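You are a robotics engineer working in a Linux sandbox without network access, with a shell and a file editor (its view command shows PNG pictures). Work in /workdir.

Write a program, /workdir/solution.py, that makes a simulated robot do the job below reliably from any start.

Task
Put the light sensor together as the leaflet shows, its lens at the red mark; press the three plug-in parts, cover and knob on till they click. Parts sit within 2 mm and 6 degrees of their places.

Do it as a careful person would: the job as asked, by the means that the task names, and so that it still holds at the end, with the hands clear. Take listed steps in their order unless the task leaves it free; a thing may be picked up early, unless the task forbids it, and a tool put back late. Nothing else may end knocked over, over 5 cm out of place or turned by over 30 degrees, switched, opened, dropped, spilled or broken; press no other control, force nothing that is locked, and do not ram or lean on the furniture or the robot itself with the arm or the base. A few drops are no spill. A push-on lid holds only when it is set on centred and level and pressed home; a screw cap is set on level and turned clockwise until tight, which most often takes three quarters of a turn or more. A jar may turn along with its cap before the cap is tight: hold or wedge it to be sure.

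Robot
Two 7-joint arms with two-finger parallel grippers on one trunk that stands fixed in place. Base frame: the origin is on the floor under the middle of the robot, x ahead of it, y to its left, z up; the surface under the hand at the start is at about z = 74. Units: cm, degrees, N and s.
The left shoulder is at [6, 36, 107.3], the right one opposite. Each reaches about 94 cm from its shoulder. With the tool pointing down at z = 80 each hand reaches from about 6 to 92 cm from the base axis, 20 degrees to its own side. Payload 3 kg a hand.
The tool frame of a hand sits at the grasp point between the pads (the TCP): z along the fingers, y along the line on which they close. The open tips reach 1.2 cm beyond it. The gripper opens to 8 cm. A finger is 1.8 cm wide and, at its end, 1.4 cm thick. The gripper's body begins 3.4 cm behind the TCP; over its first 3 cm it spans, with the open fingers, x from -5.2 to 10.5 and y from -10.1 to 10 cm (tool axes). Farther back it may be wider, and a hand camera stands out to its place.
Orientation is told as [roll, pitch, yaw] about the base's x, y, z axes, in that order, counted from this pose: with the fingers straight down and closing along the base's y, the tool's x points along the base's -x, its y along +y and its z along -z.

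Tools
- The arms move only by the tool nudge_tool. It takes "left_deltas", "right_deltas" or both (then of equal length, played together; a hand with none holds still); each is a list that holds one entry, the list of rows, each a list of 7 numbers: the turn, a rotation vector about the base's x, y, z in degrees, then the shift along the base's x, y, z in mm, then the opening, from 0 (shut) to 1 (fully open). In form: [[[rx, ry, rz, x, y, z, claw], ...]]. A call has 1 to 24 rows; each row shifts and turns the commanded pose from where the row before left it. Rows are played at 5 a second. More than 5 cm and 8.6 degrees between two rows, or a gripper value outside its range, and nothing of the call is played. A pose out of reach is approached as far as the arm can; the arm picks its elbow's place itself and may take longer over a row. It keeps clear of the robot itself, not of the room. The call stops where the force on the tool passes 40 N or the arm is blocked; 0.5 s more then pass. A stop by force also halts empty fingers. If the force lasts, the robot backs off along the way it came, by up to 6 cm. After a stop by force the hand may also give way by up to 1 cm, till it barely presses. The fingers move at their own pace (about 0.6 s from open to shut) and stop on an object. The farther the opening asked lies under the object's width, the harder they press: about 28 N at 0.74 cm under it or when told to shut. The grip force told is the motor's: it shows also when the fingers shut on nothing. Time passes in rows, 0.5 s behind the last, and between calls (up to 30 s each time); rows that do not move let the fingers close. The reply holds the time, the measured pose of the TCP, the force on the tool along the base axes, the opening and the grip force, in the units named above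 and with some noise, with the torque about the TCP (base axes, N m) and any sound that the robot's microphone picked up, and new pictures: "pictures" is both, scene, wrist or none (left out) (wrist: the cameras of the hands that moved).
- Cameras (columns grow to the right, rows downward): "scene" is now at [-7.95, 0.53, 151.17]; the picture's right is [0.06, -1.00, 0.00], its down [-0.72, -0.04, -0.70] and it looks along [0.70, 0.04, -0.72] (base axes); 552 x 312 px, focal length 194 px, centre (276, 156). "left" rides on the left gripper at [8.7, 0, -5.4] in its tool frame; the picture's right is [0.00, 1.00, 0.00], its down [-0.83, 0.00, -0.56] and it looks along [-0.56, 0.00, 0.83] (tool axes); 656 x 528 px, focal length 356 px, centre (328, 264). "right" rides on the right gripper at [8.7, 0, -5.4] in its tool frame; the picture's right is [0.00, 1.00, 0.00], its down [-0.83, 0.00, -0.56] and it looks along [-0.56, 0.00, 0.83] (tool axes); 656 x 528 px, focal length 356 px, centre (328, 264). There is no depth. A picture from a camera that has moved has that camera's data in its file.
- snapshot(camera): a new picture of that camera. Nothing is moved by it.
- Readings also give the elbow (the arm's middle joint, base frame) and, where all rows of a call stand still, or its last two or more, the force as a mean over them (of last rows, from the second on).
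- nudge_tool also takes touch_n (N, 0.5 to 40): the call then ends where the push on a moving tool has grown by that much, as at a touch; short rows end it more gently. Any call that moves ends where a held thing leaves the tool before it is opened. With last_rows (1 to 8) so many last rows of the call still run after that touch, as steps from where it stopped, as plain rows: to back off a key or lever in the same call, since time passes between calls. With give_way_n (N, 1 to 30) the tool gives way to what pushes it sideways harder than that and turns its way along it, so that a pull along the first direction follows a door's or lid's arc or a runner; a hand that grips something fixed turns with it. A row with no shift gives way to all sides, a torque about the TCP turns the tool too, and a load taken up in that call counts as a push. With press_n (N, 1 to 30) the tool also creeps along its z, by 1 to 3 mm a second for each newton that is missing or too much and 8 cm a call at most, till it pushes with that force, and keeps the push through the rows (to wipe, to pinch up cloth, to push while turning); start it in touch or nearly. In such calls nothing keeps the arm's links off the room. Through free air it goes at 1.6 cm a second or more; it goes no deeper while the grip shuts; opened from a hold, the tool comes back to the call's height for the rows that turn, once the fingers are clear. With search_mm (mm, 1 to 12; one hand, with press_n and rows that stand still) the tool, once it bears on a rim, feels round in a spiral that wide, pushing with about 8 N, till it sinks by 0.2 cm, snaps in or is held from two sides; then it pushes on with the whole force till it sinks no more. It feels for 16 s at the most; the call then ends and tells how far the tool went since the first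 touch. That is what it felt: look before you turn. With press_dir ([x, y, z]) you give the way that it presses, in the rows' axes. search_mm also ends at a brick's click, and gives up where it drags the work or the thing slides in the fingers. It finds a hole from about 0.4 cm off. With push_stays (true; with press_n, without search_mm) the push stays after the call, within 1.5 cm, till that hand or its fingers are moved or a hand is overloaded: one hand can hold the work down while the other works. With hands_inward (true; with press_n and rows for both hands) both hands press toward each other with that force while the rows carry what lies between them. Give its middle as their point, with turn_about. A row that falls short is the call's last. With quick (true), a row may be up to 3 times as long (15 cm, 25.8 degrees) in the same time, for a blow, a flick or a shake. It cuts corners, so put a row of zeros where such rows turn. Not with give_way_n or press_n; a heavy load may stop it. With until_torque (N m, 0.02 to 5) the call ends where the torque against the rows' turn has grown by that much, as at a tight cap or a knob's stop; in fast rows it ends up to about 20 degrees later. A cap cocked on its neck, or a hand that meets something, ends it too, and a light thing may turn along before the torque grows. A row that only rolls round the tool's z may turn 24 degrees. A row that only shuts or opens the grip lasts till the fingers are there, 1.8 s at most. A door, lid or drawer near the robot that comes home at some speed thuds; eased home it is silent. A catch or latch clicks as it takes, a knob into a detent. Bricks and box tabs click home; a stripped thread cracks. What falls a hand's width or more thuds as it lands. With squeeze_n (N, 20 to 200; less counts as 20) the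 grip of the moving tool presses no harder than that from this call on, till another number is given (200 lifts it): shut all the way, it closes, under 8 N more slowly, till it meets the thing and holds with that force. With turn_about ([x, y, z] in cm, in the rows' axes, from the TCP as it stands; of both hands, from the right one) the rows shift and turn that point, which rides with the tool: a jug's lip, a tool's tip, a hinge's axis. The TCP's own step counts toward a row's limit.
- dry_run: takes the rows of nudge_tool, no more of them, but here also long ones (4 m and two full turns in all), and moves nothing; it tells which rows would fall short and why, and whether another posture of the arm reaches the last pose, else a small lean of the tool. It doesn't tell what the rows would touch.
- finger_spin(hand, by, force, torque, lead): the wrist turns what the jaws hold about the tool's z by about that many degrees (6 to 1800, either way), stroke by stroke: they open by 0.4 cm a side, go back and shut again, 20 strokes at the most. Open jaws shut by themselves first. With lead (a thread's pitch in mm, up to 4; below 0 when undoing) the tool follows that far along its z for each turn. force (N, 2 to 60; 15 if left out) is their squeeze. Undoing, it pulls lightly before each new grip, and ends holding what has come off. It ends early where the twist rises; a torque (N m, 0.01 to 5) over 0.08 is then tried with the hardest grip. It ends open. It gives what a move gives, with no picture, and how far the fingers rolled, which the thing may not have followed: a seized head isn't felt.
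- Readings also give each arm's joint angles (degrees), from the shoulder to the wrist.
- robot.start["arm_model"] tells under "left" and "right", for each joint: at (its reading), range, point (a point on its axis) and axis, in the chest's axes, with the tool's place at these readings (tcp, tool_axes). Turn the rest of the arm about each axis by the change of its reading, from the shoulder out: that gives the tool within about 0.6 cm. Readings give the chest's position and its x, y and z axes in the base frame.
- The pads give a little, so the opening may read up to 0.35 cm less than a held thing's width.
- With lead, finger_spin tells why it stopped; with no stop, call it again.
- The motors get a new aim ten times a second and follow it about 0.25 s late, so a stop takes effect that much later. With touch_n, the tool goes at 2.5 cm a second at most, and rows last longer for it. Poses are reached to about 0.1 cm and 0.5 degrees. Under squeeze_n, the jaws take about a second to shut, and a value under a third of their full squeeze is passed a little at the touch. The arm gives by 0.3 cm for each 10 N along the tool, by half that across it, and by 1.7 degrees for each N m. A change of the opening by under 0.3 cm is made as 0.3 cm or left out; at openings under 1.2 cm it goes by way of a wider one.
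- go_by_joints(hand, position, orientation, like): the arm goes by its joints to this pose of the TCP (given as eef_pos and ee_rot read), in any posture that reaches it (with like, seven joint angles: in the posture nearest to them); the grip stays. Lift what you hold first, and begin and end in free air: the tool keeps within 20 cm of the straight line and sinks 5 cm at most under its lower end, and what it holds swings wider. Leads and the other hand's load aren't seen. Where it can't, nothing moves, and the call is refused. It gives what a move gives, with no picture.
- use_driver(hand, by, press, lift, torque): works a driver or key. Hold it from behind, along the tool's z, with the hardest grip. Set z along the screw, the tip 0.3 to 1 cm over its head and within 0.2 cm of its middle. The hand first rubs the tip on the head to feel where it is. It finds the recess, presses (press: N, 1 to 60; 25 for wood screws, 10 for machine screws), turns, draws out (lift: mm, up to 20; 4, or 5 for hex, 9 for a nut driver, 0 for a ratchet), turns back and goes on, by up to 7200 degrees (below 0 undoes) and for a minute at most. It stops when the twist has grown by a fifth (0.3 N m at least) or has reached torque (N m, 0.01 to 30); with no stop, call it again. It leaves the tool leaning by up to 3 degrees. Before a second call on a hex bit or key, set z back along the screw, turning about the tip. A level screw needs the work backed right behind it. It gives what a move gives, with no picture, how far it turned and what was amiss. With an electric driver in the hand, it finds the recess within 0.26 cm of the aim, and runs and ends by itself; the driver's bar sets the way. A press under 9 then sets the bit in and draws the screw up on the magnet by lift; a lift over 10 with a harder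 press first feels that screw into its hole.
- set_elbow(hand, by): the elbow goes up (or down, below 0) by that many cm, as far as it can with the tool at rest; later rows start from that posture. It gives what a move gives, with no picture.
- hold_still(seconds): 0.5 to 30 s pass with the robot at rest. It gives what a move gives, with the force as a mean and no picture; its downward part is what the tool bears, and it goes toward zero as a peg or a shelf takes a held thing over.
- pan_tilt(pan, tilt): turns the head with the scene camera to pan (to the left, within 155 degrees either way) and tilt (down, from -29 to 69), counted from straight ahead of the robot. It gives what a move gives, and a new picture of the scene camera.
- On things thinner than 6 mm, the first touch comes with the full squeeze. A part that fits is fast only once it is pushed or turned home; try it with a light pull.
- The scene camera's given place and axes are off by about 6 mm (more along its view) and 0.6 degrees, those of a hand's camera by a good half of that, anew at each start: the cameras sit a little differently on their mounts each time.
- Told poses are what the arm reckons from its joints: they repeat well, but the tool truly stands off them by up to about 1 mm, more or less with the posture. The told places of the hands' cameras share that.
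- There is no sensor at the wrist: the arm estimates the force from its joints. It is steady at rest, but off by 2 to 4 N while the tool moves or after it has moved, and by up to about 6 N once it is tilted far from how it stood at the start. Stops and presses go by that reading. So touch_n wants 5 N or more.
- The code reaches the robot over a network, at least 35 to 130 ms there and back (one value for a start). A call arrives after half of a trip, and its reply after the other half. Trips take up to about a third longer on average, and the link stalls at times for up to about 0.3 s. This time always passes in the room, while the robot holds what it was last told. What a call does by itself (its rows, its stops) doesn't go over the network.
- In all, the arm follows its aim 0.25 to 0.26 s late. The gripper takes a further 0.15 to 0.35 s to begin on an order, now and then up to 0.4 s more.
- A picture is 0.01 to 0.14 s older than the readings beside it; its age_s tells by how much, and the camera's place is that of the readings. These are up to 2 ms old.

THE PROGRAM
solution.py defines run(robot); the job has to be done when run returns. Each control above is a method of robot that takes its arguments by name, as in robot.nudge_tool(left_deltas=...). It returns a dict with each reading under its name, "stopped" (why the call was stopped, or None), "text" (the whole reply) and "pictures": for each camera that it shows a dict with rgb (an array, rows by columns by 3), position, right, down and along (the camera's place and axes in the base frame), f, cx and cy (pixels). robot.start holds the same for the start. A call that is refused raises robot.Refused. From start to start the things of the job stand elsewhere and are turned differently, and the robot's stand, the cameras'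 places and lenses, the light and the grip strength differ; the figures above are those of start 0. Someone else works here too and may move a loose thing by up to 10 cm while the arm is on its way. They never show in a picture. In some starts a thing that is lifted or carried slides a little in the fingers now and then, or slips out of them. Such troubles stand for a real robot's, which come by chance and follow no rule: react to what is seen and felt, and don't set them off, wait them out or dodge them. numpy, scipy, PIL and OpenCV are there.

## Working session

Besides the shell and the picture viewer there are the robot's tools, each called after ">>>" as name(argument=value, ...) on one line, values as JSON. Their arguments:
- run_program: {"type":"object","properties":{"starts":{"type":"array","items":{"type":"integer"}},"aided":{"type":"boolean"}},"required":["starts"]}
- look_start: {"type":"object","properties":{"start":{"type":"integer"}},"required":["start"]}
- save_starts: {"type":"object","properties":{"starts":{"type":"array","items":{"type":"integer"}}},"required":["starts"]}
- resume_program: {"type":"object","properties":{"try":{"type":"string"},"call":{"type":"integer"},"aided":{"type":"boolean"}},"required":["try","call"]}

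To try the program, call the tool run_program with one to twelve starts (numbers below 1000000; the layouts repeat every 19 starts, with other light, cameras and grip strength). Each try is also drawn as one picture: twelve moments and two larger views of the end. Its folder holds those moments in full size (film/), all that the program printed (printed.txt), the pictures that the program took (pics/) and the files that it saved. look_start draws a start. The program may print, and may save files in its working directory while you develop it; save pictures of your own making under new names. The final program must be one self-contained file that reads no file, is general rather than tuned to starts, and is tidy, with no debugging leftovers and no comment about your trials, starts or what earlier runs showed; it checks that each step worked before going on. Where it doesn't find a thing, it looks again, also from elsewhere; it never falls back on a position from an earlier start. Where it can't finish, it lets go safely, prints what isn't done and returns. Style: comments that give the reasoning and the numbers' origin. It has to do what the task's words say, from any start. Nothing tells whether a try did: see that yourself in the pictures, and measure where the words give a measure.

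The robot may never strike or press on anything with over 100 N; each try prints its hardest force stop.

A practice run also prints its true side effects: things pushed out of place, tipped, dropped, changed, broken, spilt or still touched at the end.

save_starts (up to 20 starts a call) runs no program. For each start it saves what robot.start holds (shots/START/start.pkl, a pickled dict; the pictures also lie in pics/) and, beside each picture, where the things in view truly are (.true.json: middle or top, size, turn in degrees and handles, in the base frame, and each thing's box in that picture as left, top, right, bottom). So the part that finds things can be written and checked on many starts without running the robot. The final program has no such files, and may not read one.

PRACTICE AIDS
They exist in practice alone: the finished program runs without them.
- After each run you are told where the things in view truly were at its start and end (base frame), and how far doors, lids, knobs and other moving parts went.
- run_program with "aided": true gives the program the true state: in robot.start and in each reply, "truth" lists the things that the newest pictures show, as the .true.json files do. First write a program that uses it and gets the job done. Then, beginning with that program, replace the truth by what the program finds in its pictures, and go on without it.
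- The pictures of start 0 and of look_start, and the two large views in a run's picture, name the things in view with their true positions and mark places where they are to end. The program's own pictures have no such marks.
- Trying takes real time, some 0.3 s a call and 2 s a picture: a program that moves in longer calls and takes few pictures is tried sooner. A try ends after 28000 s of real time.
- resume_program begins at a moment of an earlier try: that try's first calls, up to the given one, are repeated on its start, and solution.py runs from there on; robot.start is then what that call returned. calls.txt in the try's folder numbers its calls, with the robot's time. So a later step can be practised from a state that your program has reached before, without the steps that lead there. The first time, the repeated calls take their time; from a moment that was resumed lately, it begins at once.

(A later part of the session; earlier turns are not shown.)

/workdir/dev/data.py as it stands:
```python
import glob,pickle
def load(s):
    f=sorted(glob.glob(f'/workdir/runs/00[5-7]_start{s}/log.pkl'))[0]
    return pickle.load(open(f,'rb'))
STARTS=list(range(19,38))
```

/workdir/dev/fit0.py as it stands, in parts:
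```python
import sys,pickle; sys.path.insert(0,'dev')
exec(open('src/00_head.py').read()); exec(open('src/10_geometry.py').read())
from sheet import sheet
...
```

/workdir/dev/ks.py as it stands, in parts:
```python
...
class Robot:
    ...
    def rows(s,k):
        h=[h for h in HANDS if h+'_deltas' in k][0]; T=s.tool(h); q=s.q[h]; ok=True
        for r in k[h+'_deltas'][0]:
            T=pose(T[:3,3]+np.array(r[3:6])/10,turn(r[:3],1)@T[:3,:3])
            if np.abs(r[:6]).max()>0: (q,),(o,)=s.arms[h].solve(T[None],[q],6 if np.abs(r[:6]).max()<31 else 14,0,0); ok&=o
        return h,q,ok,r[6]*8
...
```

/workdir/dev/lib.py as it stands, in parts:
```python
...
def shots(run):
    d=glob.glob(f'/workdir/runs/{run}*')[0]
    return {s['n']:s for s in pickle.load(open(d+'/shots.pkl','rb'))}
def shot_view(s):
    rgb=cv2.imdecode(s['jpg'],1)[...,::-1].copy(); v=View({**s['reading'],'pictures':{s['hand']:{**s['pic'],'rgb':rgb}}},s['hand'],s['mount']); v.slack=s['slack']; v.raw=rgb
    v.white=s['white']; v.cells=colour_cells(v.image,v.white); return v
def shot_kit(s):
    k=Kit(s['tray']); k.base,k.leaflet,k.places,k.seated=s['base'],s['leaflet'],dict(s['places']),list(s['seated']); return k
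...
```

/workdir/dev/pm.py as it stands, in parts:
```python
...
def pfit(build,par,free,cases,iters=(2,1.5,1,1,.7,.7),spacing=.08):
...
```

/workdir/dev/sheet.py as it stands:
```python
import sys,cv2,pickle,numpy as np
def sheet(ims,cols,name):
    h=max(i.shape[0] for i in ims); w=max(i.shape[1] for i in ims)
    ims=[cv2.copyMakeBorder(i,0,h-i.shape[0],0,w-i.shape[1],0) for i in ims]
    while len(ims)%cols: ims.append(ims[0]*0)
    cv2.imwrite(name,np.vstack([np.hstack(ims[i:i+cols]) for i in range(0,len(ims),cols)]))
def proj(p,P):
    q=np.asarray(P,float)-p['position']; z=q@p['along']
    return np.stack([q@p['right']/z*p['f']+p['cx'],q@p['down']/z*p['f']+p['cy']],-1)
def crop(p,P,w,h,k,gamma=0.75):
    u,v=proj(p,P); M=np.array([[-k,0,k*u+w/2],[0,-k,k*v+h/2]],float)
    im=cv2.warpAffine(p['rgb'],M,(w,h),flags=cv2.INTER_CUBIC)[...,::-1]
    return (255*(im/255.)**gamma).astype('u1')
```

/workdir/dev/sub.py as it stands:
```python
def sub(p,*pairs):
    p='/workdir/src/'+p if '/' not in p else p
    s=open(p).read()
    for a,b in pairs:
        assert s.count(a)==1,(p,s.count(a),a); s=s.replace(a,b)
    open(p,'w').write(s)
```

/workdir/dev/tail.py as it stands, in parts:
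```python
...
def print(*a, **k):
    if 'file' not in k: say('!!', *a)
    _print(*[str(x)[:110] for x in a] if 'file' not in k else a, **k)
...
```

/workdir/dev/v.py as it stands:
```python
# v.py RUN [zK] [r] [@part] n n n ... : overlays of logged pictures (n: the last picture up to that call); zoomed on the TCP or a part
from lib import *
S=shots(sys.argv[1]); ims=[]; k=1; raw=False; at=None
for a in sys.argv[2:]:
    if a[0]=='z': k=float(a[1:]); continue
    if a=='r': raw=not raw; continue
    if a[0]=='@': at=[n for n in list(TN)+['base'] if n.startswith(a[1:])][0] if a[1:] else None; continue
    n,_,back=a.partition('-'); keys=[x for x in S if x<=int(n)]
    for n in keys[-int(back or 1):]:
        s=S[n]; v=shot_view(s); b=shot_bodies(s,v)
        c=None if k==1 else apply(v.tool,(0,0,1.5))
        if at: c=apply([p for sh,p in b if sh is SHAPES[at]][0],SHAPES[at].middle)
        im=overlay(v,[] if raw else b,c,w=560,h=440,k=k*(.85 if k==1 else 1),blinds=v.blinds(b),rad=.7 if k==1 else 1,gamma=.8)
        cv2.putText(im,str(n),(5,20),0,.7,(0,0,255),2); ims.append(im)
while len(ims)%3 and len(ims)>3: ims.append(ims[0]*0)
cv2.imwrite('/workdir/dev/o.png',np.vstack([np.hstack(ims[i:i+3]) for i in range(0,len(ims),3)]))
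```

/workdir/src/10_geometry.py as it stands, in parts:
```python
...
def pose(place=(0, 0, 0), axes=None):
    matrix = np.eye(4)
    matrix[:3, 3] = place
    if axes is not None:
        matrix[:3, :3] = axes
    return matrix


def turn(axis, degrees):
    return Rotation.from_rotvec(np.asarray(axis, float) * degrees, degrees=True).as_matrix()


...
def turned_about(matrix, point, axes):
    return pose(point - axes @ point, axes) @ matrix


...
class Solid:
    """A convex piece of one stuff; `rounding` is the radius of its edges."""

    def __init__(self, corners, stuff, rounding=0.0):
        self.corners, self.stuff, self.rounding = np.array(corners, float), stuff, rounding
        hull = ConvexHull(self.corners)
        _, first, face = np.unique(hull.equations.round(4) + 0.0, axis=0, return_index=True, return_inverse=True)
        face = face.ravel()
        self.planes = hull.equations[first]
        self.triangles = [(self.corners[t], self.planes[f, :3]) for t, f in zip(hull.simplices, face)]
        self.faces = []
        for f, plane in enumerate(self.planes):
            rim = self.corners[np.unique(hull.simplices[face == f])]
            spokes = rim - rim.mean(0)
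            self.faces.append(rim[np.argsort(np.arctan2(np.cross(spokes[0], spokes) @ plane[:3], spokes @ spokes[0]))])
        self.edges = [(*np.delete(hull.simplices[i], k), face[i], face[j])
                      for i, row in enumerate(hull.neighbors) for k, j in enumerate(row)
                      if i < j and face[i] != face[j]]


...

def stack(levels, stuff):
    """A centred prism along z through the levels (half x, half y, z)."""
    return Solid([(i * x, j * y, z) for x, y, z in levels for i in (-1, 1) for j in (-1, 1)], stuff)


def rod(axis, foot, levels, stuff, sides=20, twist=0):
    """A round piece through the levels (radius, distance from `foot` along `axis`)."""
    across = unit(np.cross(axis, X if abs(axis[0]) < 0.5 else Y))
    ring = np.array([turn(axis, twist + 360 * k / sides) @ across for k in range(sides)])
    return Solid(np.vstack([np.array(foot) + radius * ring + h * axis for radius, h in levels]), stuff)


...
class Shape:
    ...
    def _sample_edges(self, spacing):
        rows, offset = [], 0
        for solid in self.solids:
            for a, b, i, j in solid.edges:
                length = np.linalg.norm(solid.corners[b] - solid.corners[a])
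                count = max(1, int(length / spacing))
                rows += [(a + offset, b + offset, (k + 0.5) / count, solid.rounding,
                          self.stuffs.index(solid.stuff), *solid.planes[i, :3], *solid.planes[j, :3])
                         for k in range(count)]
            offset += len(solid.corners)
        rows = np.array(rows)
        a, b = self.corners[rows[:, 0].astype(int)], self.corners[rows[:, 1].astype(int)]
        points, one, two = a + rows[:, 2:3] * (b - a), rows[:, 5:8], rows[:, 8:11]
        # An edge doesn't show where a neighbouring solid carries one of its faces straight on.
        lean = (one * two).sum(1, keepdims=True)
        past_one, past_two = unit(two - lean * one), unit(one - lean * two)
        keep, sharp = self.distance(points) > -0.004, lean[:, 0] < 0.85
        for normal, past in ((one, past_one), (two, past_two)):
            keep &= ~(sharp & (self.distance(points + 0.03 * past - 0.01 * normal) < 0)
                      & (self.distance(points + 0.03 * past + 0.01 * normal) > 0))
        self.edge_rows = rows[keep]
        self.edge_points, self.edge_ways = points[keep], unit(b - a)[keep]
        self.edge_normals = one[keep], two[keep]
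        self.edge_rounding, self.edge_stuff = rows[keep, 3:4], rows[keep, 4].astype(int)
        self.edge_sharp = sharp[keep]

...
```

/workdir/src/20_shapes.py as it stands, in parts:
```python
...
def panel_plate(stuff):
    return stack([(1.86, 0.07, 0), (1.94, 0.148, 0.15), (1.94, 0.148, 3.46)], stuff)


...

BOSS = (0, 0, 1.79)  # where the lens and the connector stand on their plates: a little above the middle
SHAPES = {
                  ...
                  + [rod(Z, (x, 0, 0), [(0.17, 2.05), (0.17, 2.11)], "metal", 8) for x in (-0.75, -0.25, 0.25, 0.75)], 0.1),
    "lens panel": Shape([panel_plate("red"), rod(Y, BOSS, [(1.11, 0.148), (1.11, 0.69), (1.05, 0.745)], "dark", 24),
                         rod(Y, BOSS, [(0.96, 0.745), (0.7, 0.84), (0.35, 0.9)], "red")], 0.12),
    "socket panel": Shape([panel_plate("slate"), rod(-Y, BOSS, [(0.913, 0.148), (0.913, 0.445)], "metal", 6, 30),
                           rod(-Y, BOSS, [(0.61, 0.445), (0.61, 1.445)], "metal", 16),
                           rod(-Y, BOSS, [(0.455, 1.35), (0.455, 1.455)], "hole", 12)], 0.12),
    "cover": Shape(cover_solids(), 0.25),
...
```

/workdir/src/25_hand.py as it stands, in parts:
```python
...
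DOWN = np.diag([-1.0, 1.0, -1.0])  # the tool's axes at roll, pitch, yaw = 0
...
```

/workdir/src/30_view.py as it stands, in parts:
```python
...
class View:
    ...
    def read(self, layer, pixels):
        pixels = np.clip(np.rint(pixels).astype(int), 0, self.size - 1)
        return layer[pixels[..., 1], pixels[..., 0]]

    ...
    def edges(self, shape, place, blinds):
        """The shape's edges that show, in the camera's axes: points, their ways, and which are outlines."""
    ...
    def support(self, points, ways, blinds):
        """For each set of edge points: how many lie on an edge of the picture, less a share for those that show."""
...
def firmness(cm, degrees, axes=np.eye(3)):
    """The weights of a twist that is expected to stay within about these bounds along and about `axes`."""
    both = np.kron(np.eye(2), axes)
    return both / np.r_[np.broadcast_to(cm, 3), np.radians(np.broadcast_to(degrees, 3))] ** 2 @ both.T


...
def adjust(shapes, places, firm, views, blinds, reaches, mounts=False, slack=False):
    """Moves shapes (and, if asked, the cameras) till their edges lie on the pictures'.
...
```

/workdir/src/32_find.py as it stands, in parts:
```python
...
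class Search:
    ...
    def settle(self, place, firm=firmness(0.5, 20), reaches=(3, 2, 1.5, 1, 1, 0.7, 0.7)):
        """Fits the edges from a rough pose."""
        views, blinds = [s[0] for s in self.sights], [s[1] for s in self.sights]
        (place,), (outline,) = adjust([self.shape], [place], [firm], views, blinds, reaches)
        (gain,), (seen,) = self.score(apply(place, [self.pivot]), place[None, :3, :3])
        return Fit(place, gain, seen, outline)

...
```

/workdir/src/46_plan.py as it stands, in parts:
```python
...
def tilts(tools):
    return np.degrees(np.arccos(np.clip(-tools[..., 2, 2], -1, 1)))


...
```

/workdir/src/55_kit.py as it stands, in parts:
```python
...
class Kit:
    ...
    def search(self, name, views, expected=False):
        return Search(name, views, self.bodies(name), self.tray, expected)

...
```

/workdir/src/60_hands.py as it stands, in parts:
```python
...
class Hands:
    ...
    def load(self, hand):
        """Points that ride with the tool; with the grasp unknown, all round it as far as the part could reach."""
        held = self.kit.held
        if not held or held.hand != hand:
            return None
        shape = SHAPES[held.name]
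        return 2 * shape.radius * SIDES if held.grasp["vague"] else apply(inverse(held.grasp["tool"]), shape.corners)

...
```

```bash
cd /workdir; for s in 22 24 25 31 32; do echo == $s; grep -E "refit (socket|lens) panel" runs/013_start$s/log.txt | head -14 | sed -E 's/ panel//; s/\[[-0-9. ]*\] t/t/; s/\(err \[[-0-9. ]*\]/(/' | cut -c1-90; done
```

```text
== 22
660 refit lens True t90 ( t90) 0.80/0.83/1.00 0.78/0.67/0.78 
730 refit lens True t0 ( t1) 0.31/0.70/1.00 0.26/0.63/0.78 [0.03 0.05 0.45]
742 refit socket True t90 ( t90) 0.79/0.65/1.00 0.79/0.53/0.90 
812 refit socket True t90 ( t90) 0.79/0.70/1.00 0.80/0.60/0.89 
887 refit socket True t90 ( t90) 0.81/0.64/1.00 0.77/0.53/0.79 
955 refit socket False t0 ( t1) 0.13/0.25/1.00 0.14/0.25/1.00 [ 0. -0.  0.]
971 refit socket False t176 ( t1) -0.65/0.09/1.00 -0.66/0.09/1.07 
1028 refit socket False t67 ( t1) 0.04/0.10/1.00 -0.00/0.09/-0.05 
1114 refit socket False t137 ( t1) 0.35/0.14/1.00 0.29/0.15/0.86 
1167 refit socket False t65 ( t1) -0.95/0.02/1.00 -0.97/0.02/1.03 
1182 refit socket False t118 ( t1) 0.16/0.21/1.00 0.04/0.27/0.16 
1270 refit socket False t109 ( t1) -0.47/0.06/1.00 -0.49/0.06/1.02 
1282 refit socket False t64 ( t1) 0.02/0.15/1.00 -0.06/0.10/-1.96 
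1295 refit socket False t94 ( t1) 0.19/0.12/1.00 0.17/0.14/0.93 
== 24
595 refit lens True t0 ( t3) 0.68/0.79/1.00 0.70/0.65/0.91 
621 refit lens True t76 ( t72) 0.89/0.47/1.00 0.81/0.25/0.65 
633 refit lens True t72 ( t72) 0.95/0.76/1.00 0.94/0.64/0.83 
711 refit lens True t0 ( t0) 0.20/0.67/1.00 0.17/0.63/0.88 [0.05 0.04 0.42]
725 refit socket True t0 ( t3) 0.62/0.72/1.00 0.62/0.62/0.90 
760 refit socket True t4 ( t4) 0.61/0.76/1.00 0.62/0.64/0.89 
791 refit socket True t5 ( t5) 0.62/0.76/1.00 0.65/0.61/0.93 
859 refit socket True t5 ( t5) 0.63/0.78/1.00 0.65/0.63/0.90 
886 refit socket True t5 ( t5) 0.62/0.77/1.00 0.63/0.60/0.86 
938 refit socket False t0 ( t1) 0.18/0.36/1.00 0.17/0.38/0.99 [0. 0. 0.]
1008 refit socket False t21 0.01/0.07/1.00 -0.01/0.07/-0.64 
1024 refit socket False t95 ( t1) -0.94/0.04/1.00 -0.79/0.30/30.67 
1114 refit socket False t136 ( t1) 0.11/0.13/1.00 0.10/0.14/0.99 
1170 refit socket False t108 ( t1) 0.20/0.10/1.00 0.17/0.10/0.87 
== 25
421 refit lens True t90 ( t90) 0.77/0.77/1.00 0.73/0.64/0.81 
491 refit lens True t90 ( t90) 0.75/0.62/1.00 0.71/0.51/0.80 
565 refit lens False t0 ( t0) 0.14/0.54/1.00 0.13/0.41/0.76 [ 0. -0.  0.]
628 refit lens False t85 ( t0) -0.09/0.17/1.00 -0.11/0.18/1.06 
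741 refit lens False t0 ( t0) 0.14/0.70/1.00 0.11/0.66/0.83 [0.01 0.04 0.45]
812 refit lens True t177 ( t0) 0.37/0.43/1.00 0.31/0.31/0.69 [  0.03   0.2  179.1 ]
825 refit lens True t0 ( t0) 0.20/0.64/1.00 0.12/0.53/0.50 [0.05 0.04 0.57]
838 refit socket True t41 ( t41) 0.71/0.70/1.00 0.70/0.66/0.97 
875 refit socket True t90 ( t90) 0.44/0.84/1.00 0.49/0.70/0.94 
969 refit socket True t90 ( t90) 0.85/0.56/1.00 0.77/0.54/0.78 
1061 refit socket True t90 ( t90) 0.75/0.61/1.00 0.71/0.67/1.00 
1161 refit socket False t0 ( t180) 0.07/0.36/1.00 0.08/0.26/0.91 [0. 0. 0.]
1271 refit socket False t177 ( t180) 0.66/0.10/1.00 0.67/0.08/0.91 
1286 refit socket False t108 ( t180) 0.28/0.17/1.00 0.27/0.17/0.98 
== 31
630 refit lens True t90 ( t90) 0.80/0.80/1.00 0.74/0.58/0.68 
663 refit lens True t73 ( t73) 0.78/0.78/1.00 0.76/0.61/0.89 
737 refit lens True t0 ( t1) 0.33/0.68/1.00 0.32/0.47/0.72 [0.05 0.05 0.24]
751 refit socket True t0 ( t4) 0.64/0.76/1.00 0.58/0.66/0.74 
781 refit socket True t5 ( t4) 0.58/0.70/1.00 0.57/0.57/0.86 
808 refit socket True t5 ( t5) 0.59/0.71/1.00 0.57/0.59/0.88 
861 refit socket False t0 ( t1) 0.09/0.24/1.00 0.09/0.25/1.00 [0. 0. 0.]
874 refit socket False t90 ( t1) -0.33/0.08/1.00 -0.34/0.08/1.02 
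928 refit socket False t132 ( t1) 0.48/0.14/1.00 0.50/0.14/0.99 
1013 refit socket False t108 ( t1) 0.77/0.10/1.00 0.78/0.11/1.00 
1030 refit socket False t94 ( t1) 0.35/0.21/1.00 0.13/0.16/0.43 
1048 refit socket False t42 ( t1) -0.82/0.16/1.00 -0.80/0.15/1.03 
1134 refit socket False t156 ( t1) 0.75/0.16/1.00 0.79/0.13/1.00 
1188 refit socket False t119 ( t1) 0.86/0.18/1.00 0.80/0.15/0.94 
== 32
561 refit lens True t0 ( t3) 0.70/0.81/1.00 0.69/0.67/0.92 
609 refit lens True t0 ( t1) 0.32/0.63/1.00 0.23/0.50/0.66 [0.01 0.04 0.45]
622 refit socket True t41 ( t41) 0.80/0.74/1.00 0.75/0.64/0.90 
643 refit socket True t41 ( t41) 0.68/0.78/1.00 0.73/0.67/0.89 
674 refit socket True t139 ( t41) 0.76/0.66/1.00 0.67/0.75/0.95 
758 refit socket False t0 ( t179) 0.13/0.25/1.00 0.11/0.28/0.82 [ 0. -0.  0.]
773 refit socket False t166 ( t179) 0.77/0.14/1.00 0.77/0.13/0.95 
789 refit socket False t113 ( t179) 0.12/0.43/1.00 0.06/0.37/0.52 
832 refit socket False t2 ( t179) 0.09/0.65/1.00 0.03/0.47/0.34 [ 0.02 -0.08  1.98]
847 refit socket False t115 ( t179) -0.97/0.03/1.00 -0.96/0.04/1.03 
862 refit socket False t41 ( t179) 0.04/0.17/1.00 0.03/0.21/0.77 
906 refit socket False t2 ( t179) 0.15/0.28/1.00 0.11/0.19/0.65 [ 0.02 -0.08  2.14]
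921 refit socket False t81 ( t179) -0.17/0.09/1.00 -0.22/0.11/1.30 
936 refit socket False t90 ( t179) 0.00/0.00/nan 0.00/0.00/nan 
```

```bash
cd /workdir/dev; python v.py 013_start22 z3.5 @sock r 742-3 r 742-3; cp o.png /tmp/o1.png; python v.py 013_start25 z3.5 @sock r 1061-3 r 1061-3
```

```text
(no output)
```

View /workdir/dev/o.png

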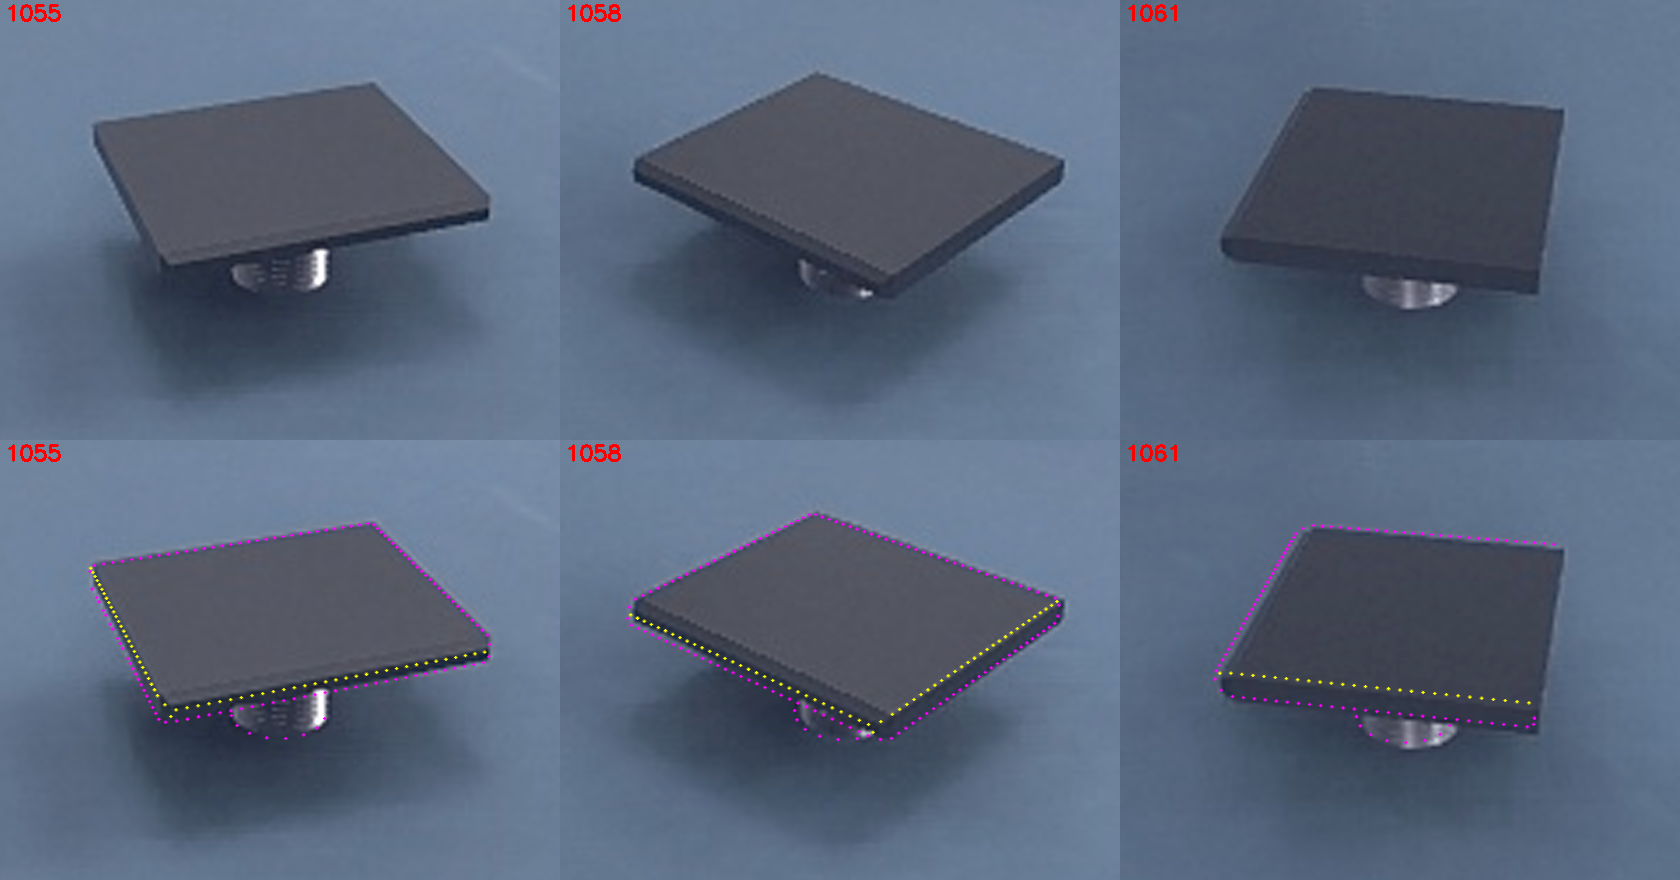

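```bash
cd /workdir/dev; cat pm.py; grep -l "pm" *.py; head -c 1500 m7.py; python v.py 013_start25 z7 @sock r 1055 1058 1061 838-3
```

```text
# parameter fit of a shape over several scenes
exec(open('/workdir/dev/lib.py').read())
def pfit(build,par,free,cases,iters=(2,1.5,1,1,.7,.7),spacing=.08):
    par=dict(par); cases=[list(c) for c in cases]
    for reach in iters:
        sh=Shape(build(par),spacing); R=sh.edge_rows; ia,ib=R[:,0].astype(int),R[:,1].astype(int); D=[]
        for k in free:
            c=np.vstack([s.corners for s in build({**par,k:par[k]+1e-3})]); D.append((c[ia]+R[:,2:3]*(c[ib]-c[ia])-sh.edge_points)/1e-3)
        D=np.stack(D,2); from scipy.spatial import cKDTree; tree=cKDTree(sh.edge_points); nf=len(free); n=nf+6*len(cases); H=np.zeros((n,n)); g=np.zeros(n); sh_=np.zeros(2)
        for ci,(T,sights) in enumerate(cases):
            for v,bl,_ in sights:
                P,W,o=v.edges(sh,T,bl)
                if len(P)<4: continue
                L=inverse(v.camera)@T; idx=tree.query(apply(inverse(L),P))[1]
                rows,miss,wt,fo=pull_rows(v,P,W,o,reach); J=np.zeros((len(P),n)); J[:,:nf]=np.einsum('ni,nik->nk',rows[:,:3]@L[:3,:3],D[idx]); J[:,nf+6*ci:nf+6*ci+6]=rows@adjoint(L)
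                H+=J.T@(J*wt[:,None]); g+=J.T@(wt*miss); sh_+=[fo.sum(),len(fo)]
        pr=np.r_[[100]*nf,np.tile(firmness(.3,10),len(cases))]; d=np.linalg.solve(H+np.diag(pr),g)
        for k,x in zip(free,d): par[k]+=x
        for ci,c in enumerate(cases): c[0]=c[0]@from_twist(d[nf+6*ci:nf+6*ci+6])
    print(round(sh_[0]/sh_[1],3),' '.join(f'{k}={par[k]:.3f}' for k in free))
    return par,cases
import inspect,textwrap
src=open('/workdir/src/30_view.py').read(); a=src.index('    def pull('); b=src.index('        return rows.T @')
exec(textwrap.dedent(src[a:b]).replace('def pull(','def pull_rows(')+'    return rows,miss,weight,found\n')
def case(s,name,n=7):
    log,vs,T,B=scene(s); tr=truth(log); found=pickle.load(open(f'/workdir/dev/found{s}.pkl','rb')); fixed=[(SHAPES['tray'],T),(SHAPES['base'],B)]
    for v in vs: v.balance(fixed,None)
    t=tr[TN[name]]; S=Search(name,vs,fixed,T); S.focus(np.array(t['centre']),n)
    fits=S.look_alikes(found[name]); f=min(fits,key=lambda f:abs(vs_truth(name,f.place,t)[1])-f.outline*10)
    return f.place,S.sights
m4.py
m5.py
m6.py
m7.py
tail.py
exec(open('/workdir/dev/pm.py').read())
def build(p):
    s=[box((-p['x0'],p['x1']),p['y'],(p['bot'],p['top']),"tray")]+frame(0,0,p['nx'],p['ny'],p['nw'],(p['nb'],p['nt']),"grey")
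    for y,(_,hx,hy) in zip((-10.5,-15.8,-21.1),SOCKETS.values()): s+=frame(p['hx'],y,hx+p['hg'],hy+p['hg'],p['hw'],(p['hb'],p['ht']),"grey")
    for x,side in itertools.product((-4.0,4.5),SIGNS):
        s+=[box((x+side*i,x+side*p['po']),y,(p['hb'],p['pt']),"grey") for i,y in ((p['pi'],(20.5-p['py'],20.28)),(2.01,(20.28,20.72)),(p['pi'],(20.72,20.5+p['py'])))]
    return s+[box((p['r0'],p['r1']),(y-p['rw'],y+p['rw']),(p['hb'],p['rt']),"grey") for y in (p['ra'],p['rb'])]
par=dict(x0=11,x1=11,y=25,bot=-.85,top=-.05,nx=2.67,ny=5.57,nw=.78,nb=-.05,nt=.72,hx=4.5,hg=.03,hw=.28,hb=-.05,ht=.44,po=2.29,pt=1.33,pi=1.42,py=.66,r0=2.8,r1=6.2,rw=.25,rt=.75,ra=9.75,rb=15.25)
cases=[]
for s in (21,23,25,27,29,30,34):
    log,vs,T,B=scene(s); found=pickle.load(open(f'dev/found{s}.pkl','rb')); bod=[(SHAPES['base'],B)]+[(SHAPES[n],p) for n,p in found.items()]
    cases.append((shifted(T,Z*.066),[(v,v.blinds(bod),None) for v in vs]))
import builtins
_f=firmness; firmness=lambda a,b:_f(.001,.01)
pfit(build,par,list(par),cases,spacing=.2)
```

View /workdir/dev/o.png

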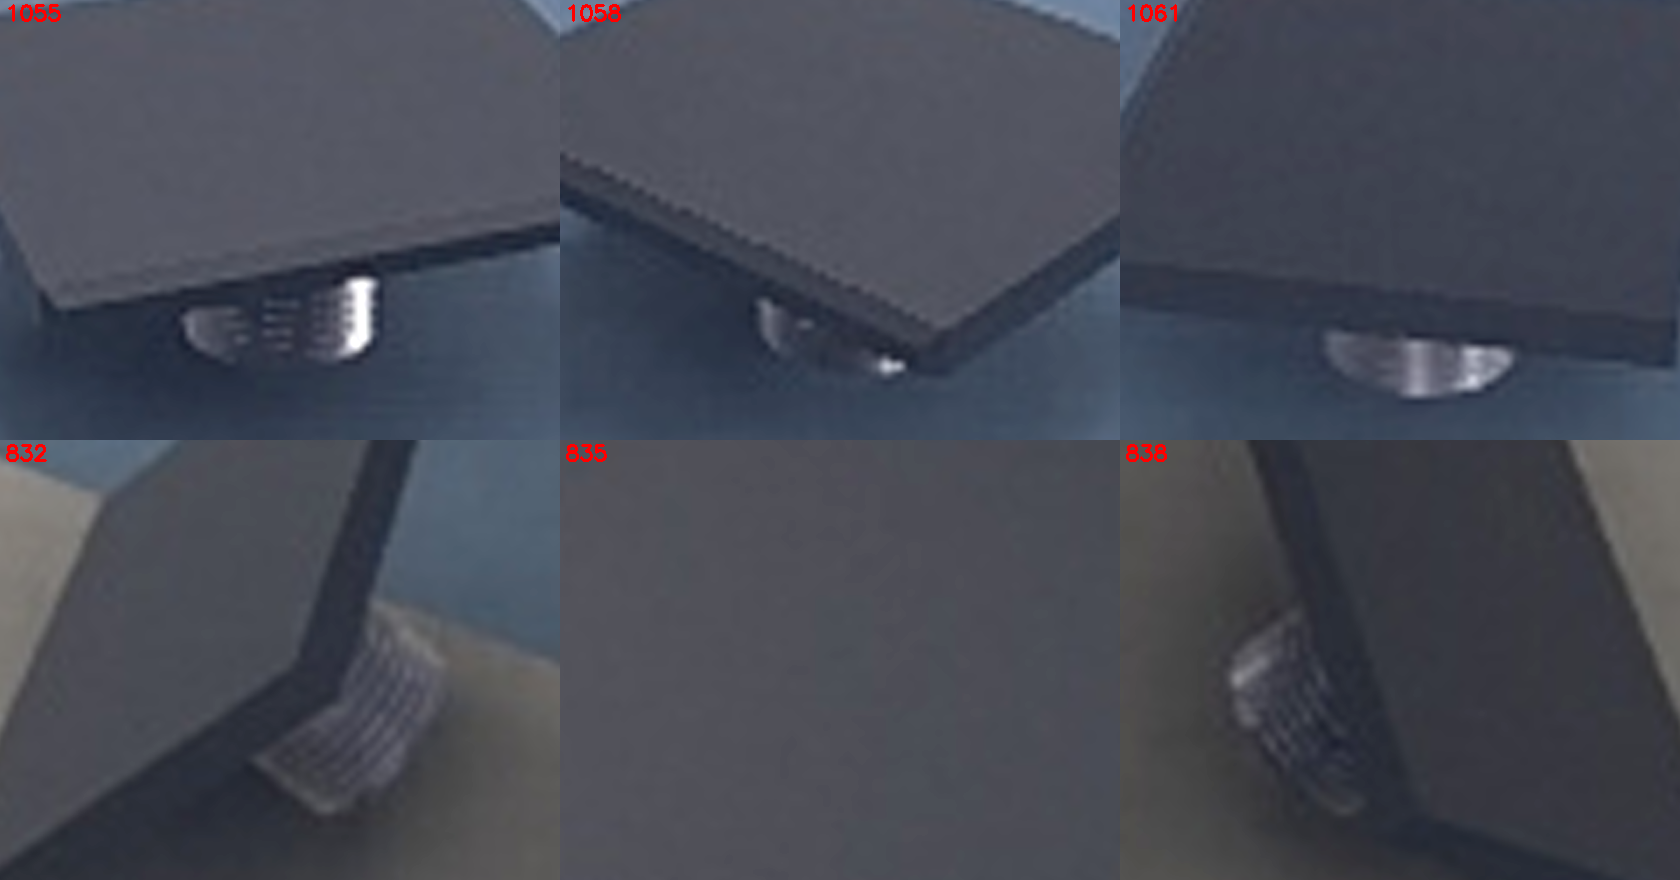

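```bash
cd /workdir/dev; cat > /tmp/q.py <<'E'
from lib import *
for run,n in (('013_start25',1061),('013_start25',838),('013_start22',742),('013_start22',660)):
    S=shots(run); s=S[n]
    for t in s['reading']['truth']:
        if ('socket' if n!=660 else 'lens') in t['name']: print({k:v for k,v in t.items() if k!='box'})
    print(s['places']['socket panel' if n!=660 else 'lens panel'][:3,:3])
E
PYTHONPATH=. python /tmp/q.py; grep -E "refit (socket|lens) panel" ../runs/01[012]*/log.txt | cut -c9-150 | head -20
```

```text
012_start20/log.txt:411 refit lens panel True [66.53 16.06 75.3 ] t90 0.74/0.76/1.00 0.71/0.60/0.85 Traceback (most recent call last):
  File "/tmp/q.py", line 1, in <module>
    from lib import *
  File "/workdir/dev/lib.py", line 2, in <module>
    for f in sorted(glob.glob('/workdir/src/*.py')): exec(compile(open(f).read(),f,'exec'))
                                                     ~~~~^^^^^^^^^^^^^^^^^^^^^^^^^^^^^^^^^^
  File "/workdir/src/00_head.py", line 7, in <module>
    import cv2
ModuleNotFoundError: No module named 'cv2'
```

```bash
cd /workdir/dev; cp /tmp/q.py q.py; python q.py
```

```text
{'name': 'socket panel', 'centre': [47.1, 0.5, 74.8], 'size': [1.6, 3.9, 3.4], 'yaw': -158.0, 'tilt': 90, 'foot_top_z': [74.0, 75.6]}
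[[-0.661  0.002 -0.75 ]
 [-0.75  -0.005  0.661]
 [-0.002  1.     0.005]]
{'name': 'socket panel', 'centre': [73.2, 1.3, 75.7], 'size': [1.6, 3.9, 3.4], 'yaw': -74.0, 'tilt': 41, 'foot_top_z': [73.9, 77.5]}
[[-0.961 -0.21  -0.179]
 [-0.276  0.725  0.631]
 [-0.002  0.656 -0.755]]
{'name': 'socket panel', 'centre': [78.2, 6.5, 74.8], 'size': [1.6, 3.9, 3.4], 'yaw': 126.0, 'tilt': 90, 'foot_top_z': [74.0, 75.6]}
[[-0.876 -0.001  0.483]
 [ 0.483  0.     0.876]
 [-0.001  1.     0.   ]]
{'name': 'lens panel', 'centre': [60.4, 24.9, 75.2], 'size': [0.9, 3.9, 3.4], 'yaw': 136.0, 'tilt': 90, 'foot_top_z': [74.8, 75.7]}
[[-0.635 -0.008 -0.772]
 [-0.772  0.001  0.635]
 [-0.004  1.    -0.007]]
```

```bash
cd /workdir; cat > /tmp/ed.py <<'E'
exec(open('/workdir/dev/sub.py').read())
sub('10_geometry.py',
('''    """A convex piece of one stuff; `rounding` is the radius of its edges."""

    def __init__(self, corners, stuff, rounding=0.0):
        self.corners, self.stuff, self.rounding = np.array(corners, float), stuff, rounding
''','''    """A convex piece of one stuff; `rounding` is the radius of its edges.

    Faces that meet at under `crease` degrees stand for a curved surface, so no line shows between them."""

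    def __init__(self, corners, stuff, rounding=0.0, crease=32):
        self.corners, self.stuff, self.rounding, self.crease = np.array(corners, float), stuff, rounding, crease
'''),
('''def stack(levels, stuff):''','''def stack(levels, stuff, crease=32):'''),
('''for i in (-1, 1) for j in (-1, 1)], stuff)''','''for i in (-1, 1) for j in (-1, 1)], stuff, crease=crease)'''),
('''*solid.planes[i, :3], *solid.planes[j, :3])''','''*solid.planes[i, :3], *solid.planes[j, :3], solid.crease)'''),
('''lean[:, 0] < 0.85''','''lean[:, 0] < np.cos(np.radians(rows[:, 11]))'''))
E
python /tmp/ed.py; cd dev; cat > pan.py <<'E'
# close-up sets of the panels
from lib import *
import re
def sets(runs=('013_start19','013_start22','013_start24','013_start25','013_start31','013_start32','012_start20')):
    out=[]
    for run in runs:
        S=shots(run); keys=sorted(S); first=set()
        for l in open(glob.glob(f'/workdir/runs/{run}*')[0]+'/log.txt'):
            m=re.match(r' *(\d+) refit (\w+ panel) (True|False)',l)
            if not m: continue
            n,name=int(m[1]),m[2]; seat=bool(re.search(r'/[\d.a-z]+ \[',l))
            if m[3]=='False' and (not seat or name in first): continue
            if seat: first.add(name)
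            ks=[k for k in keys if k<=n][-4:]; nx=[k for k in keys if k>n]
            P=S[ks[-1]]['places'][name] if seat else S[nx[0]]['places'].get(name) if nx else None
            if P is None: continue
            t=[x for x in S[ks[-1]]['reading'].get('truth',[]) if x['name']==name]
            out.append(dict(run=run,n=n,name=name,P=P,seat=seat,tilt=t[0].get('tilt',0) if t else 90,shots=[S[k] for k in ks]))
    return out
if __name__=='__main__':
    o=sets(); pickle.dump(o,open('pan.pkl','wb')); print([(c['run'][-2:],c['n'],c['name'][0],c['tilt'],c['seat']) for c in o])
E
python pan.py; sed -i 's/pr=np.r_\[\[100\]\*nf,np.tile(firmness(.3,10),len(cases))\]/pr=np.r_[[100]*nf,np.tile(np.diag(firmness(.3,10)),len(cases))]/' pm.py
cat > m8.py <<'E'
exec(open('/workdir/dev/pm.py').read())
C=pickle.load(open('pan.pkl','rb')); FL=turned_about(np.eye(4),np.array([0,0,1.73]),turn(Y,180))
def plate(p,st): return stack([(p['w']-p['cx'],p['t']-p['cy'],0),(p['w'],p['t'],p['cz']),(p['w'],p['t'],p['h'])],st,10)
def sock(p):
    B=(0,0,p['bz']); return [plate(p,'slate'),rod(-Y,B,[(p['nr'],p['t']),(p['nr'],p['ny'])],'metal',6,30),rod(-Y,B,[(p['r'],p['ny']),(p['r'],p['l'])],'metal',16),rod(-Y,B,[(p['hr'],p['l']-.1),(p['hr'],p['l']+.01)],'hole',12)]
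def lens(p):
    B=(0,0,p['bz']); return [plate(p,'red'),rod(Y,B,[(p['r'],p['t']),(p['r'],p['l']-.055),(p['r']-.06,p['l'])],'dark',24),rod(Y,B,[(p['hr'],p['l']),(0.7,0.84),(0.35,0.9)],'red')]
base=dict(w=1.94,t=.148,cx=.08,cy=.078,cz=.17,h=3.46,bz=1.79)
for name,build,par in (('socket panel',sock,dict(base,nr=.913,ny=.445,r=.61,l=1.445,hr=.455)),('lens panel',lens,dict(base,r=1.11,l=.745,hr=.96))):
    cases=[]
    for c in C:
        if c['name']!=name or (c['tilt']==90 and (c['run'][-2:],c['n']) not in (('25',1061),('22',742),('22',812),('22',887),('22',660),('25',421),('25',491),('31',630))): continue
        P=c['P']; tl=tilts(P@pose(axes=DOWN))
        if abs(tl-c['tilt'])>30 or c['n']==1061: P=P@FL
        vs=[shot_view(s) for s in c['shots']]; S=shot_kit(c['shots'][-1]).search(name,vs); P=S.settle(P,reaches=(2,1.5,1,.7)).place
        cases+=[(P,[s]) for s in S.sights] if 0 else [(P,S.sights)]
    print(name,len(cases)); par,_=pfit(build,par,list(par),cases,iters=(1.5,1.5,1,1,1,.7,.7,.7,.7))
E
OMP_NUM_THREADS=1 python m8.py
```

```text
[('19', 654, 'l', 90, False), ('22', 660, 'l', 90, False), ('22', 730, 'l', 1, True), ('22', 742, 's', 90, False), ('22', 812, 's', 90, False), ('22', 887, 's', 90, False), ('22', 955, 's', 1, True), ('24', 595, 'l', 3, False), ('24', 621, 'l', 72, False), ('24', 633, 'l', 72, False), ('24', 711, 'l', 0, True), ('24', 725, 's', 3, False), ('24', 760, 's', 4, False), ('24', 791, 's', 5, False), ('24', 859, 's', 5, False), ('24', 886, 's', 5, False), ('24', 938, 's', 1, True), ('25', 421, 'l', 90, False), ('25', 491, 'l', 90, False), ('25', 565, 'l', 0, True), ('25', 812, 'l', 0, True), ('25', 825, 'l', 0, True), ('25', 838, 's', 41, False), ('25', 875, 's', 90, False), ('25', 969, 's', 90, False), ('25', 1061, 's', 90, False), ('25',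 1161, 's', 180, True), ('31', 630, 'l', 90, False), ('31', 663, 'l', 73, False), ('31', 737, 'l', 1, True), ('31', 751, 's', 4, False), ('31', 781, 's', 4, False), ('31', 808, 's', 5, False), ('31', 861, 's', 1, True), ('32', 561, 'l', 3, False), ('32', 609, 'l', 1, True), ('32', 622, 's', 41, False), ('32', 643, 's', 41, False), ('32', 674, 's', 41, False), ('32', 758, 's', 179, True), ('20', 411, 'l', 90, False)]
socket panel 21
0.675 w=1.941 t=0.151 cx=0.075 cy=0.071 cz=0.081 h=3.457 bz=1.807 nr=0.917 ny=0.453 r=0.607 l=1.453 hr=0.452
lens panel 16
0.609 w=1.949 t=0.152 cx=0.095 cy=0.082 cz=0.047 h=3.459 bz=1.801 r=1.138 l=0.750 hr=1.092
```

```bash
cd /workdir; cat > /tmp/ed.py <<'E'
exec(open('/workdir/dev/sub.py').read())
sub('10_geometry.py',
*[(b,a) for a,b in [('''    """A convex piece of one stuff; `rounding` is the radius of its edges."""

    def __init__(self, corners, stuff, rounding=0.0):
        self.corners, self.stuff, self.rounding = np.array(corners, float), stuff, rounding
''','''    """A convex piece of one stuff; `rounding` is the radius of its edges.

    Faces that meet at under `crease` degrees stand for a curved surface, so no line shows between them."""

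    def __init__(self, corners, stuff, rounding=0.0, crease=32):
        self.corners, self.stuff, self.rounding, self.crease = np.array(corners, float), stuff, rounding, crease
'''),
('''def stack(levels, stuff):''','''def stack(levels, stuff, crease=32):'''),
('''for i in (-1, 1) for j in (-1, 1)], stuff)''','''for i in (-1, 1) for j in (-1, 1)], stuff, crease=crease)'''),
('''*solid.planes[i, :3], *solid.planes[j, :3])''','''*solid.planes[i, :3], *solid.planes[j, :3], solid.crease)'''),
('''lean[:, 0] < 0.85''','''lean[:, 0] < np.cos(np.radians(rows[:, 11]))''')]])
sub('20_shapes.py',
('stack([(1.86, 0.07, 0), (1.94, 0.148, 0.15), (1.94, 0.148, 3.46)], stuff)','stack([(1.865, 0.075, 0), (1.942, 0.15, 0.085), (1.942, 0.15, 3.458)], stuff)'),
('BOSS = (0, 0, 1.79)','BOSS = (0, 0, 1.805)'),
('[(1.11, 0.148), (1.11, 0.69), (1.05, 0.745)]','[(1.12, 0.15), (1.12, 0.69), (1.06, 0.745)]'),
('[(0.913, 0.148), (0.913, 0.445)]','[(0.917, 0.15), (0.917, 0.45)]'),
('[(0.61, 0.445), (0.61, 1.445)]','[(0.607, 0.45), (0.607, 1.45)]'),
('[(0.455, 1.35), (0.455, 1.455)]','[(0.452, 1.35), (0.452, 1.46)]'))
E
python /tmp/ed.py; cd dev; cat > m9.py <<'E'
exec(open('/workdir/dev/pm.py').read())
C=pickle.load(open('pan.pkl','rb')); FL=turned_about(np.eye(4),np.array([0,0,1.73]),turn(Y,180))
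def scores(S,P,reach=.6):
    P=S.settle(P,firmness(.2,5),(1.5,1,1,.7,.7)).place; out=[]
    for v,bl,_ in S.sights:
        (Q,),(o,)=adjust([S.shape],[P],[firmness(.03,.5)],[v],[bl],(1,.7,.7))
        pts,W,ol=v.edges(S.shape,Q,bl)
        if len(pts)<4: out.append((0,0,0,0)); continue
        rows,miss,wt,fo=pull_rows(v,pts,W,ol,reach)
        out.append((o,fo[ol].mean(),fo.mean(),v.support(pts[None],W,bl)[0]/len(pts)))
    return np.array(out)
for c in C[int(sys.argv[1])::2]:
    name=c['name']; P=c['P']; tl=tilts(P@pose(axes=DOWN))
    if abs(tl-c['tilt'])>30 or c['n']==1061: P=P@FL
    vs=[shot_view(s) for s in c['shots']]; S=shot_kit(c['shots'][-1]).search(name,vs)
    a,b=scores(S,P),scores(S,P@FL); j=S.settle(P,firmness(.2,5),(1.5,1,1,.7,.7)).outline-S.settle(P@FL,firmness(.2,5),(1.5,1,1,.7,.7)).outline
    print(c['run'][-2:],c['n'],name[0],c['tilt'],'S'*c['seat'],f'joint {j:.2f}',a.mean(0).round(2),(a-b).mean(0).round(2),(a-b)[:,1].round(2))
E
export OMP_NUM_THREADS=1; (python m9.py 0 >/tmp/a.txt & python m9.py 1 > /tmp/b.txt; wait); cat /tmp/a.txt /tmp/b.txt | sort -k3,3 -k1,2n | sed 's/  */ /g'
```

```text
19 654 l 90 joint 0.09 [0.69 0.65 0.51 0.46] [0.1 0.1 0.05 0.01] [0.09 0.08 0.14 0.1 ]
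20 411 l 90 joint 0.19 [0.77 0.74 0.63 0.55] [0.13 0.13 0.1 0.02] [0.15 0.13 0.15 0.08]
22 660 l 90 joint 0.20 [0.86 0.84 0.72 0.58] [0.14 0.15 0.12 0.03] [0.21 0.27 0.02 0.1 ]
22 730 l 1 S joint 0.16 [0.74 0.71 0.71 0.54] [0.08 0.06 0.19 0.1 ] [ 0.1 -0.01 0.21 -0.05]
24 595 l 3 joint 0.13 [0.83 0.81 0.74 0.57] [0.08 0.09 0.15 0.05] [0.12 0.07 0.07 0.08]
24 621 l 72 joint -0.03 [0.55 0.51 0.52 0.47] [-0.12 -0.13 -0.08 -0.05] [-0.26 -0.07 -0.02 -0.16]
24 633 l 72 joint 0.08 [0.84 0.82 0.77 0.6 ] [0.1 0.09 0.17 0.08] [0.14 0.06 0.06 0.11]
24 711 l 0 S joint 0.20 [0.68 0.65 0.62 0.52] [0.17 0.15 0.23 0.1 ] [0.01 0.17 0.32 0.11]
25 421 l 90 joint 0.14 [0.77 0.74 0.64 0.54] [0.14 0.15 0.11 0.01] [0.14 0.17 0.19 0.1 ]
25 491 l 90 joint 0.09 [0.75 0.73 0.63 0.53] [0.16 0.17 0.12 0.02] [0.1 0.19 0.27 0.12]
25 565 l 0 S joint 0.21 [0.63 0.6 0.6 0.46] [0.27 0.28 0.28 0.1 ] [0.3 0.14 0.17 0.53]
25 812 l 0 S joint -0.01 [ 0.07 0.07 0.05 -0.24] [-0.01 -0.01 -0.01 0.01] [-0.01 0. -0.02 -0.01]
25 825 l 0 S joint -0.10 [0.39 0.37 0.36 0.3 ] [-0.02 -0.01 0.01 -0.07] [ 0.08 -0.04 -0.07 -0. ]
31 630 l 90 joint 0.21 [0.84 0.81 0.67 0.54] [0.17 0.18 0.12 0.01] [0.13 0.19 0.21 0.17]
31 663 l 73 joint 0.17 [0.76 0.72 0.63 0.53] [0.12 0.12 0.08 0. ] [ 0.11 0.18 0.19 -0.02]
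31 737 l 1 S joint 0.13 [0.73 0.7 0.67 0.5 ] [0.22 0.22 0.25 0.1 ] [0.11 0.23 0.03 0.51]
32 561 l 3 joint 0.11 [0.82 0.8 0.74 0.56] [0.09 0.09 0.15 0.05] [0.09 0.13 0.08 0.07]
32 609 l 1 S joint 0.13 [0.65 0.63 0.63 0.48] [0.07 0.07 0.17 0.06] [ 0.07 -0.04 -0.03 0.28]
22 742 s 90 joint 0.11 [0.7 0.69 0.56 0.31] [0.04 0.04 0.04 0.01] [0.02 0.03 0.07 0.06]
22 812 s 90 joint 0.02 [0.8 0.8 0.74 0.52] [0.06 0.07 0.1 0.06] [0.03 0.03 0.09 0.14]
22 887 s 90 joint 0.07 [0.83 0.83 0.72 0.5 ] [0.07 0.06 0.07 0.04] [0.05 0.02 0.01 0.16]
22 955 s 1 S joint 0.20 [0.64 0.61 0.57 0.47] [0.13 0.14 0.13 0.05] [0.11 0.02 0.17 0.25]
24 725 s 3 joint 0.14 [0.83 0.82 0.75 0.53] [0.17 0.19 0.2 0.05] [0.25 0.02 0.23 0.27]
24 760 s 4 joint 0.15 [0.82 0.8 0.75 0.53] [0.14 0.16 0.18 0.06] [0.18 0.02 0.21 0.25]
24 791 s 5 joint 0.15 [0.82 0.8 0.76 0.54] [0.14 0.16 0.19 0.06] [ 0.19 -0.01 0.21 0.24]
24 859 s 5 joint 0.16 [0.82 0.81 0.77 0.54] [0.15 0.17 0.19 0.06] [0.18 0.01 0.21 0.26]
24 886 s 5 joint 0.15 [0.83 0.82 0.76 0.56] [0.16 0.18 0.2 0.05] [0.26 0.21 0.02 0.23]
24 938 s 1 S joint 0.14 [0.71 0.68 0.66 0.48] [0.11 0.12 0.2 0.09] [-0.02 0.22 0.25 0.04]
25 1061 s 90 joint 0.02 [0.85 0.84 0.74 0.52] [ 0.07 0.08 0.05 -0. ] [0.02 0.03 0.04 0.21]
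25 1161 s 180 S joint 0.16 [0.75 0.73 0.59 0.4 ] [ 0.13 0.13 0.06 -0.01] [0.02 0.23 0.26 0.01]
25 838 s 41 joint 0.09 [0.72 0.71 0.66 0.4 ] [0.04 0.03 0.1 0.04] [0.01 0.02 0.07 0.02]
25 875 s 90 joint 0.07 [0.88 0.88 0.75 0.51] [0.04 0.04 0.08 0.03] [-0.01 0.12 0.03 0.04]
25 969 s 90 joint -0.00 [0.79 0.78 0.69 0.47] [0.1 0.1 0.11 0.06] [ 0.01 -0.05 0.01 0.44]
31 751 s 4 joint 0.12 [0.83 0.82 0.75 0.54] [0.1 0.11 0.17 0.03] [0. 0.15 0.1 0.19]
31 781 s 4 joint 0.14 [0.8 0.78 0.71 0.51] [0.14 0.16 0.17 0.06] [0.21 0.04 0.2 0.19]
31 808 s 5 joint 0.13 [0.81 0.8 0.73 0.52] [0.14 0.16 0.17 0.07] [0.21 0.19 0.03 0.2 ]
31 861 s 1 S joint 0.13 [0.69 0.67 0.67 0.5 ] [0.07 0.08 0.15 0.08] [ 0.2 -0.03 0.08 0.05]
32 622 s 41 joint 0.08 [0.85 0.84 0.78 0.58] [0.04 0.05 0.14 0.06] [0.05 0.08 0.07 0. ]
32 643 s 41 joint 0.09 [0.85 0.84 0.77 0.55] [0.07 0.08 0.15 0.04] [0.02 0.06 0.07 0.17]
32 674 s 41 joint 0.05 [0.84 0.83 0.78 0.6 ] [0.07 0.08 0.16 0.06] [0.02 0.07 0.17 0.04]
32 758 s 179 S joint 0.22 [0.71 0.69 0.59 0.44] [0.16 0.14 0.09 0.01] [0.14 0.15 0.25 0.04]
```

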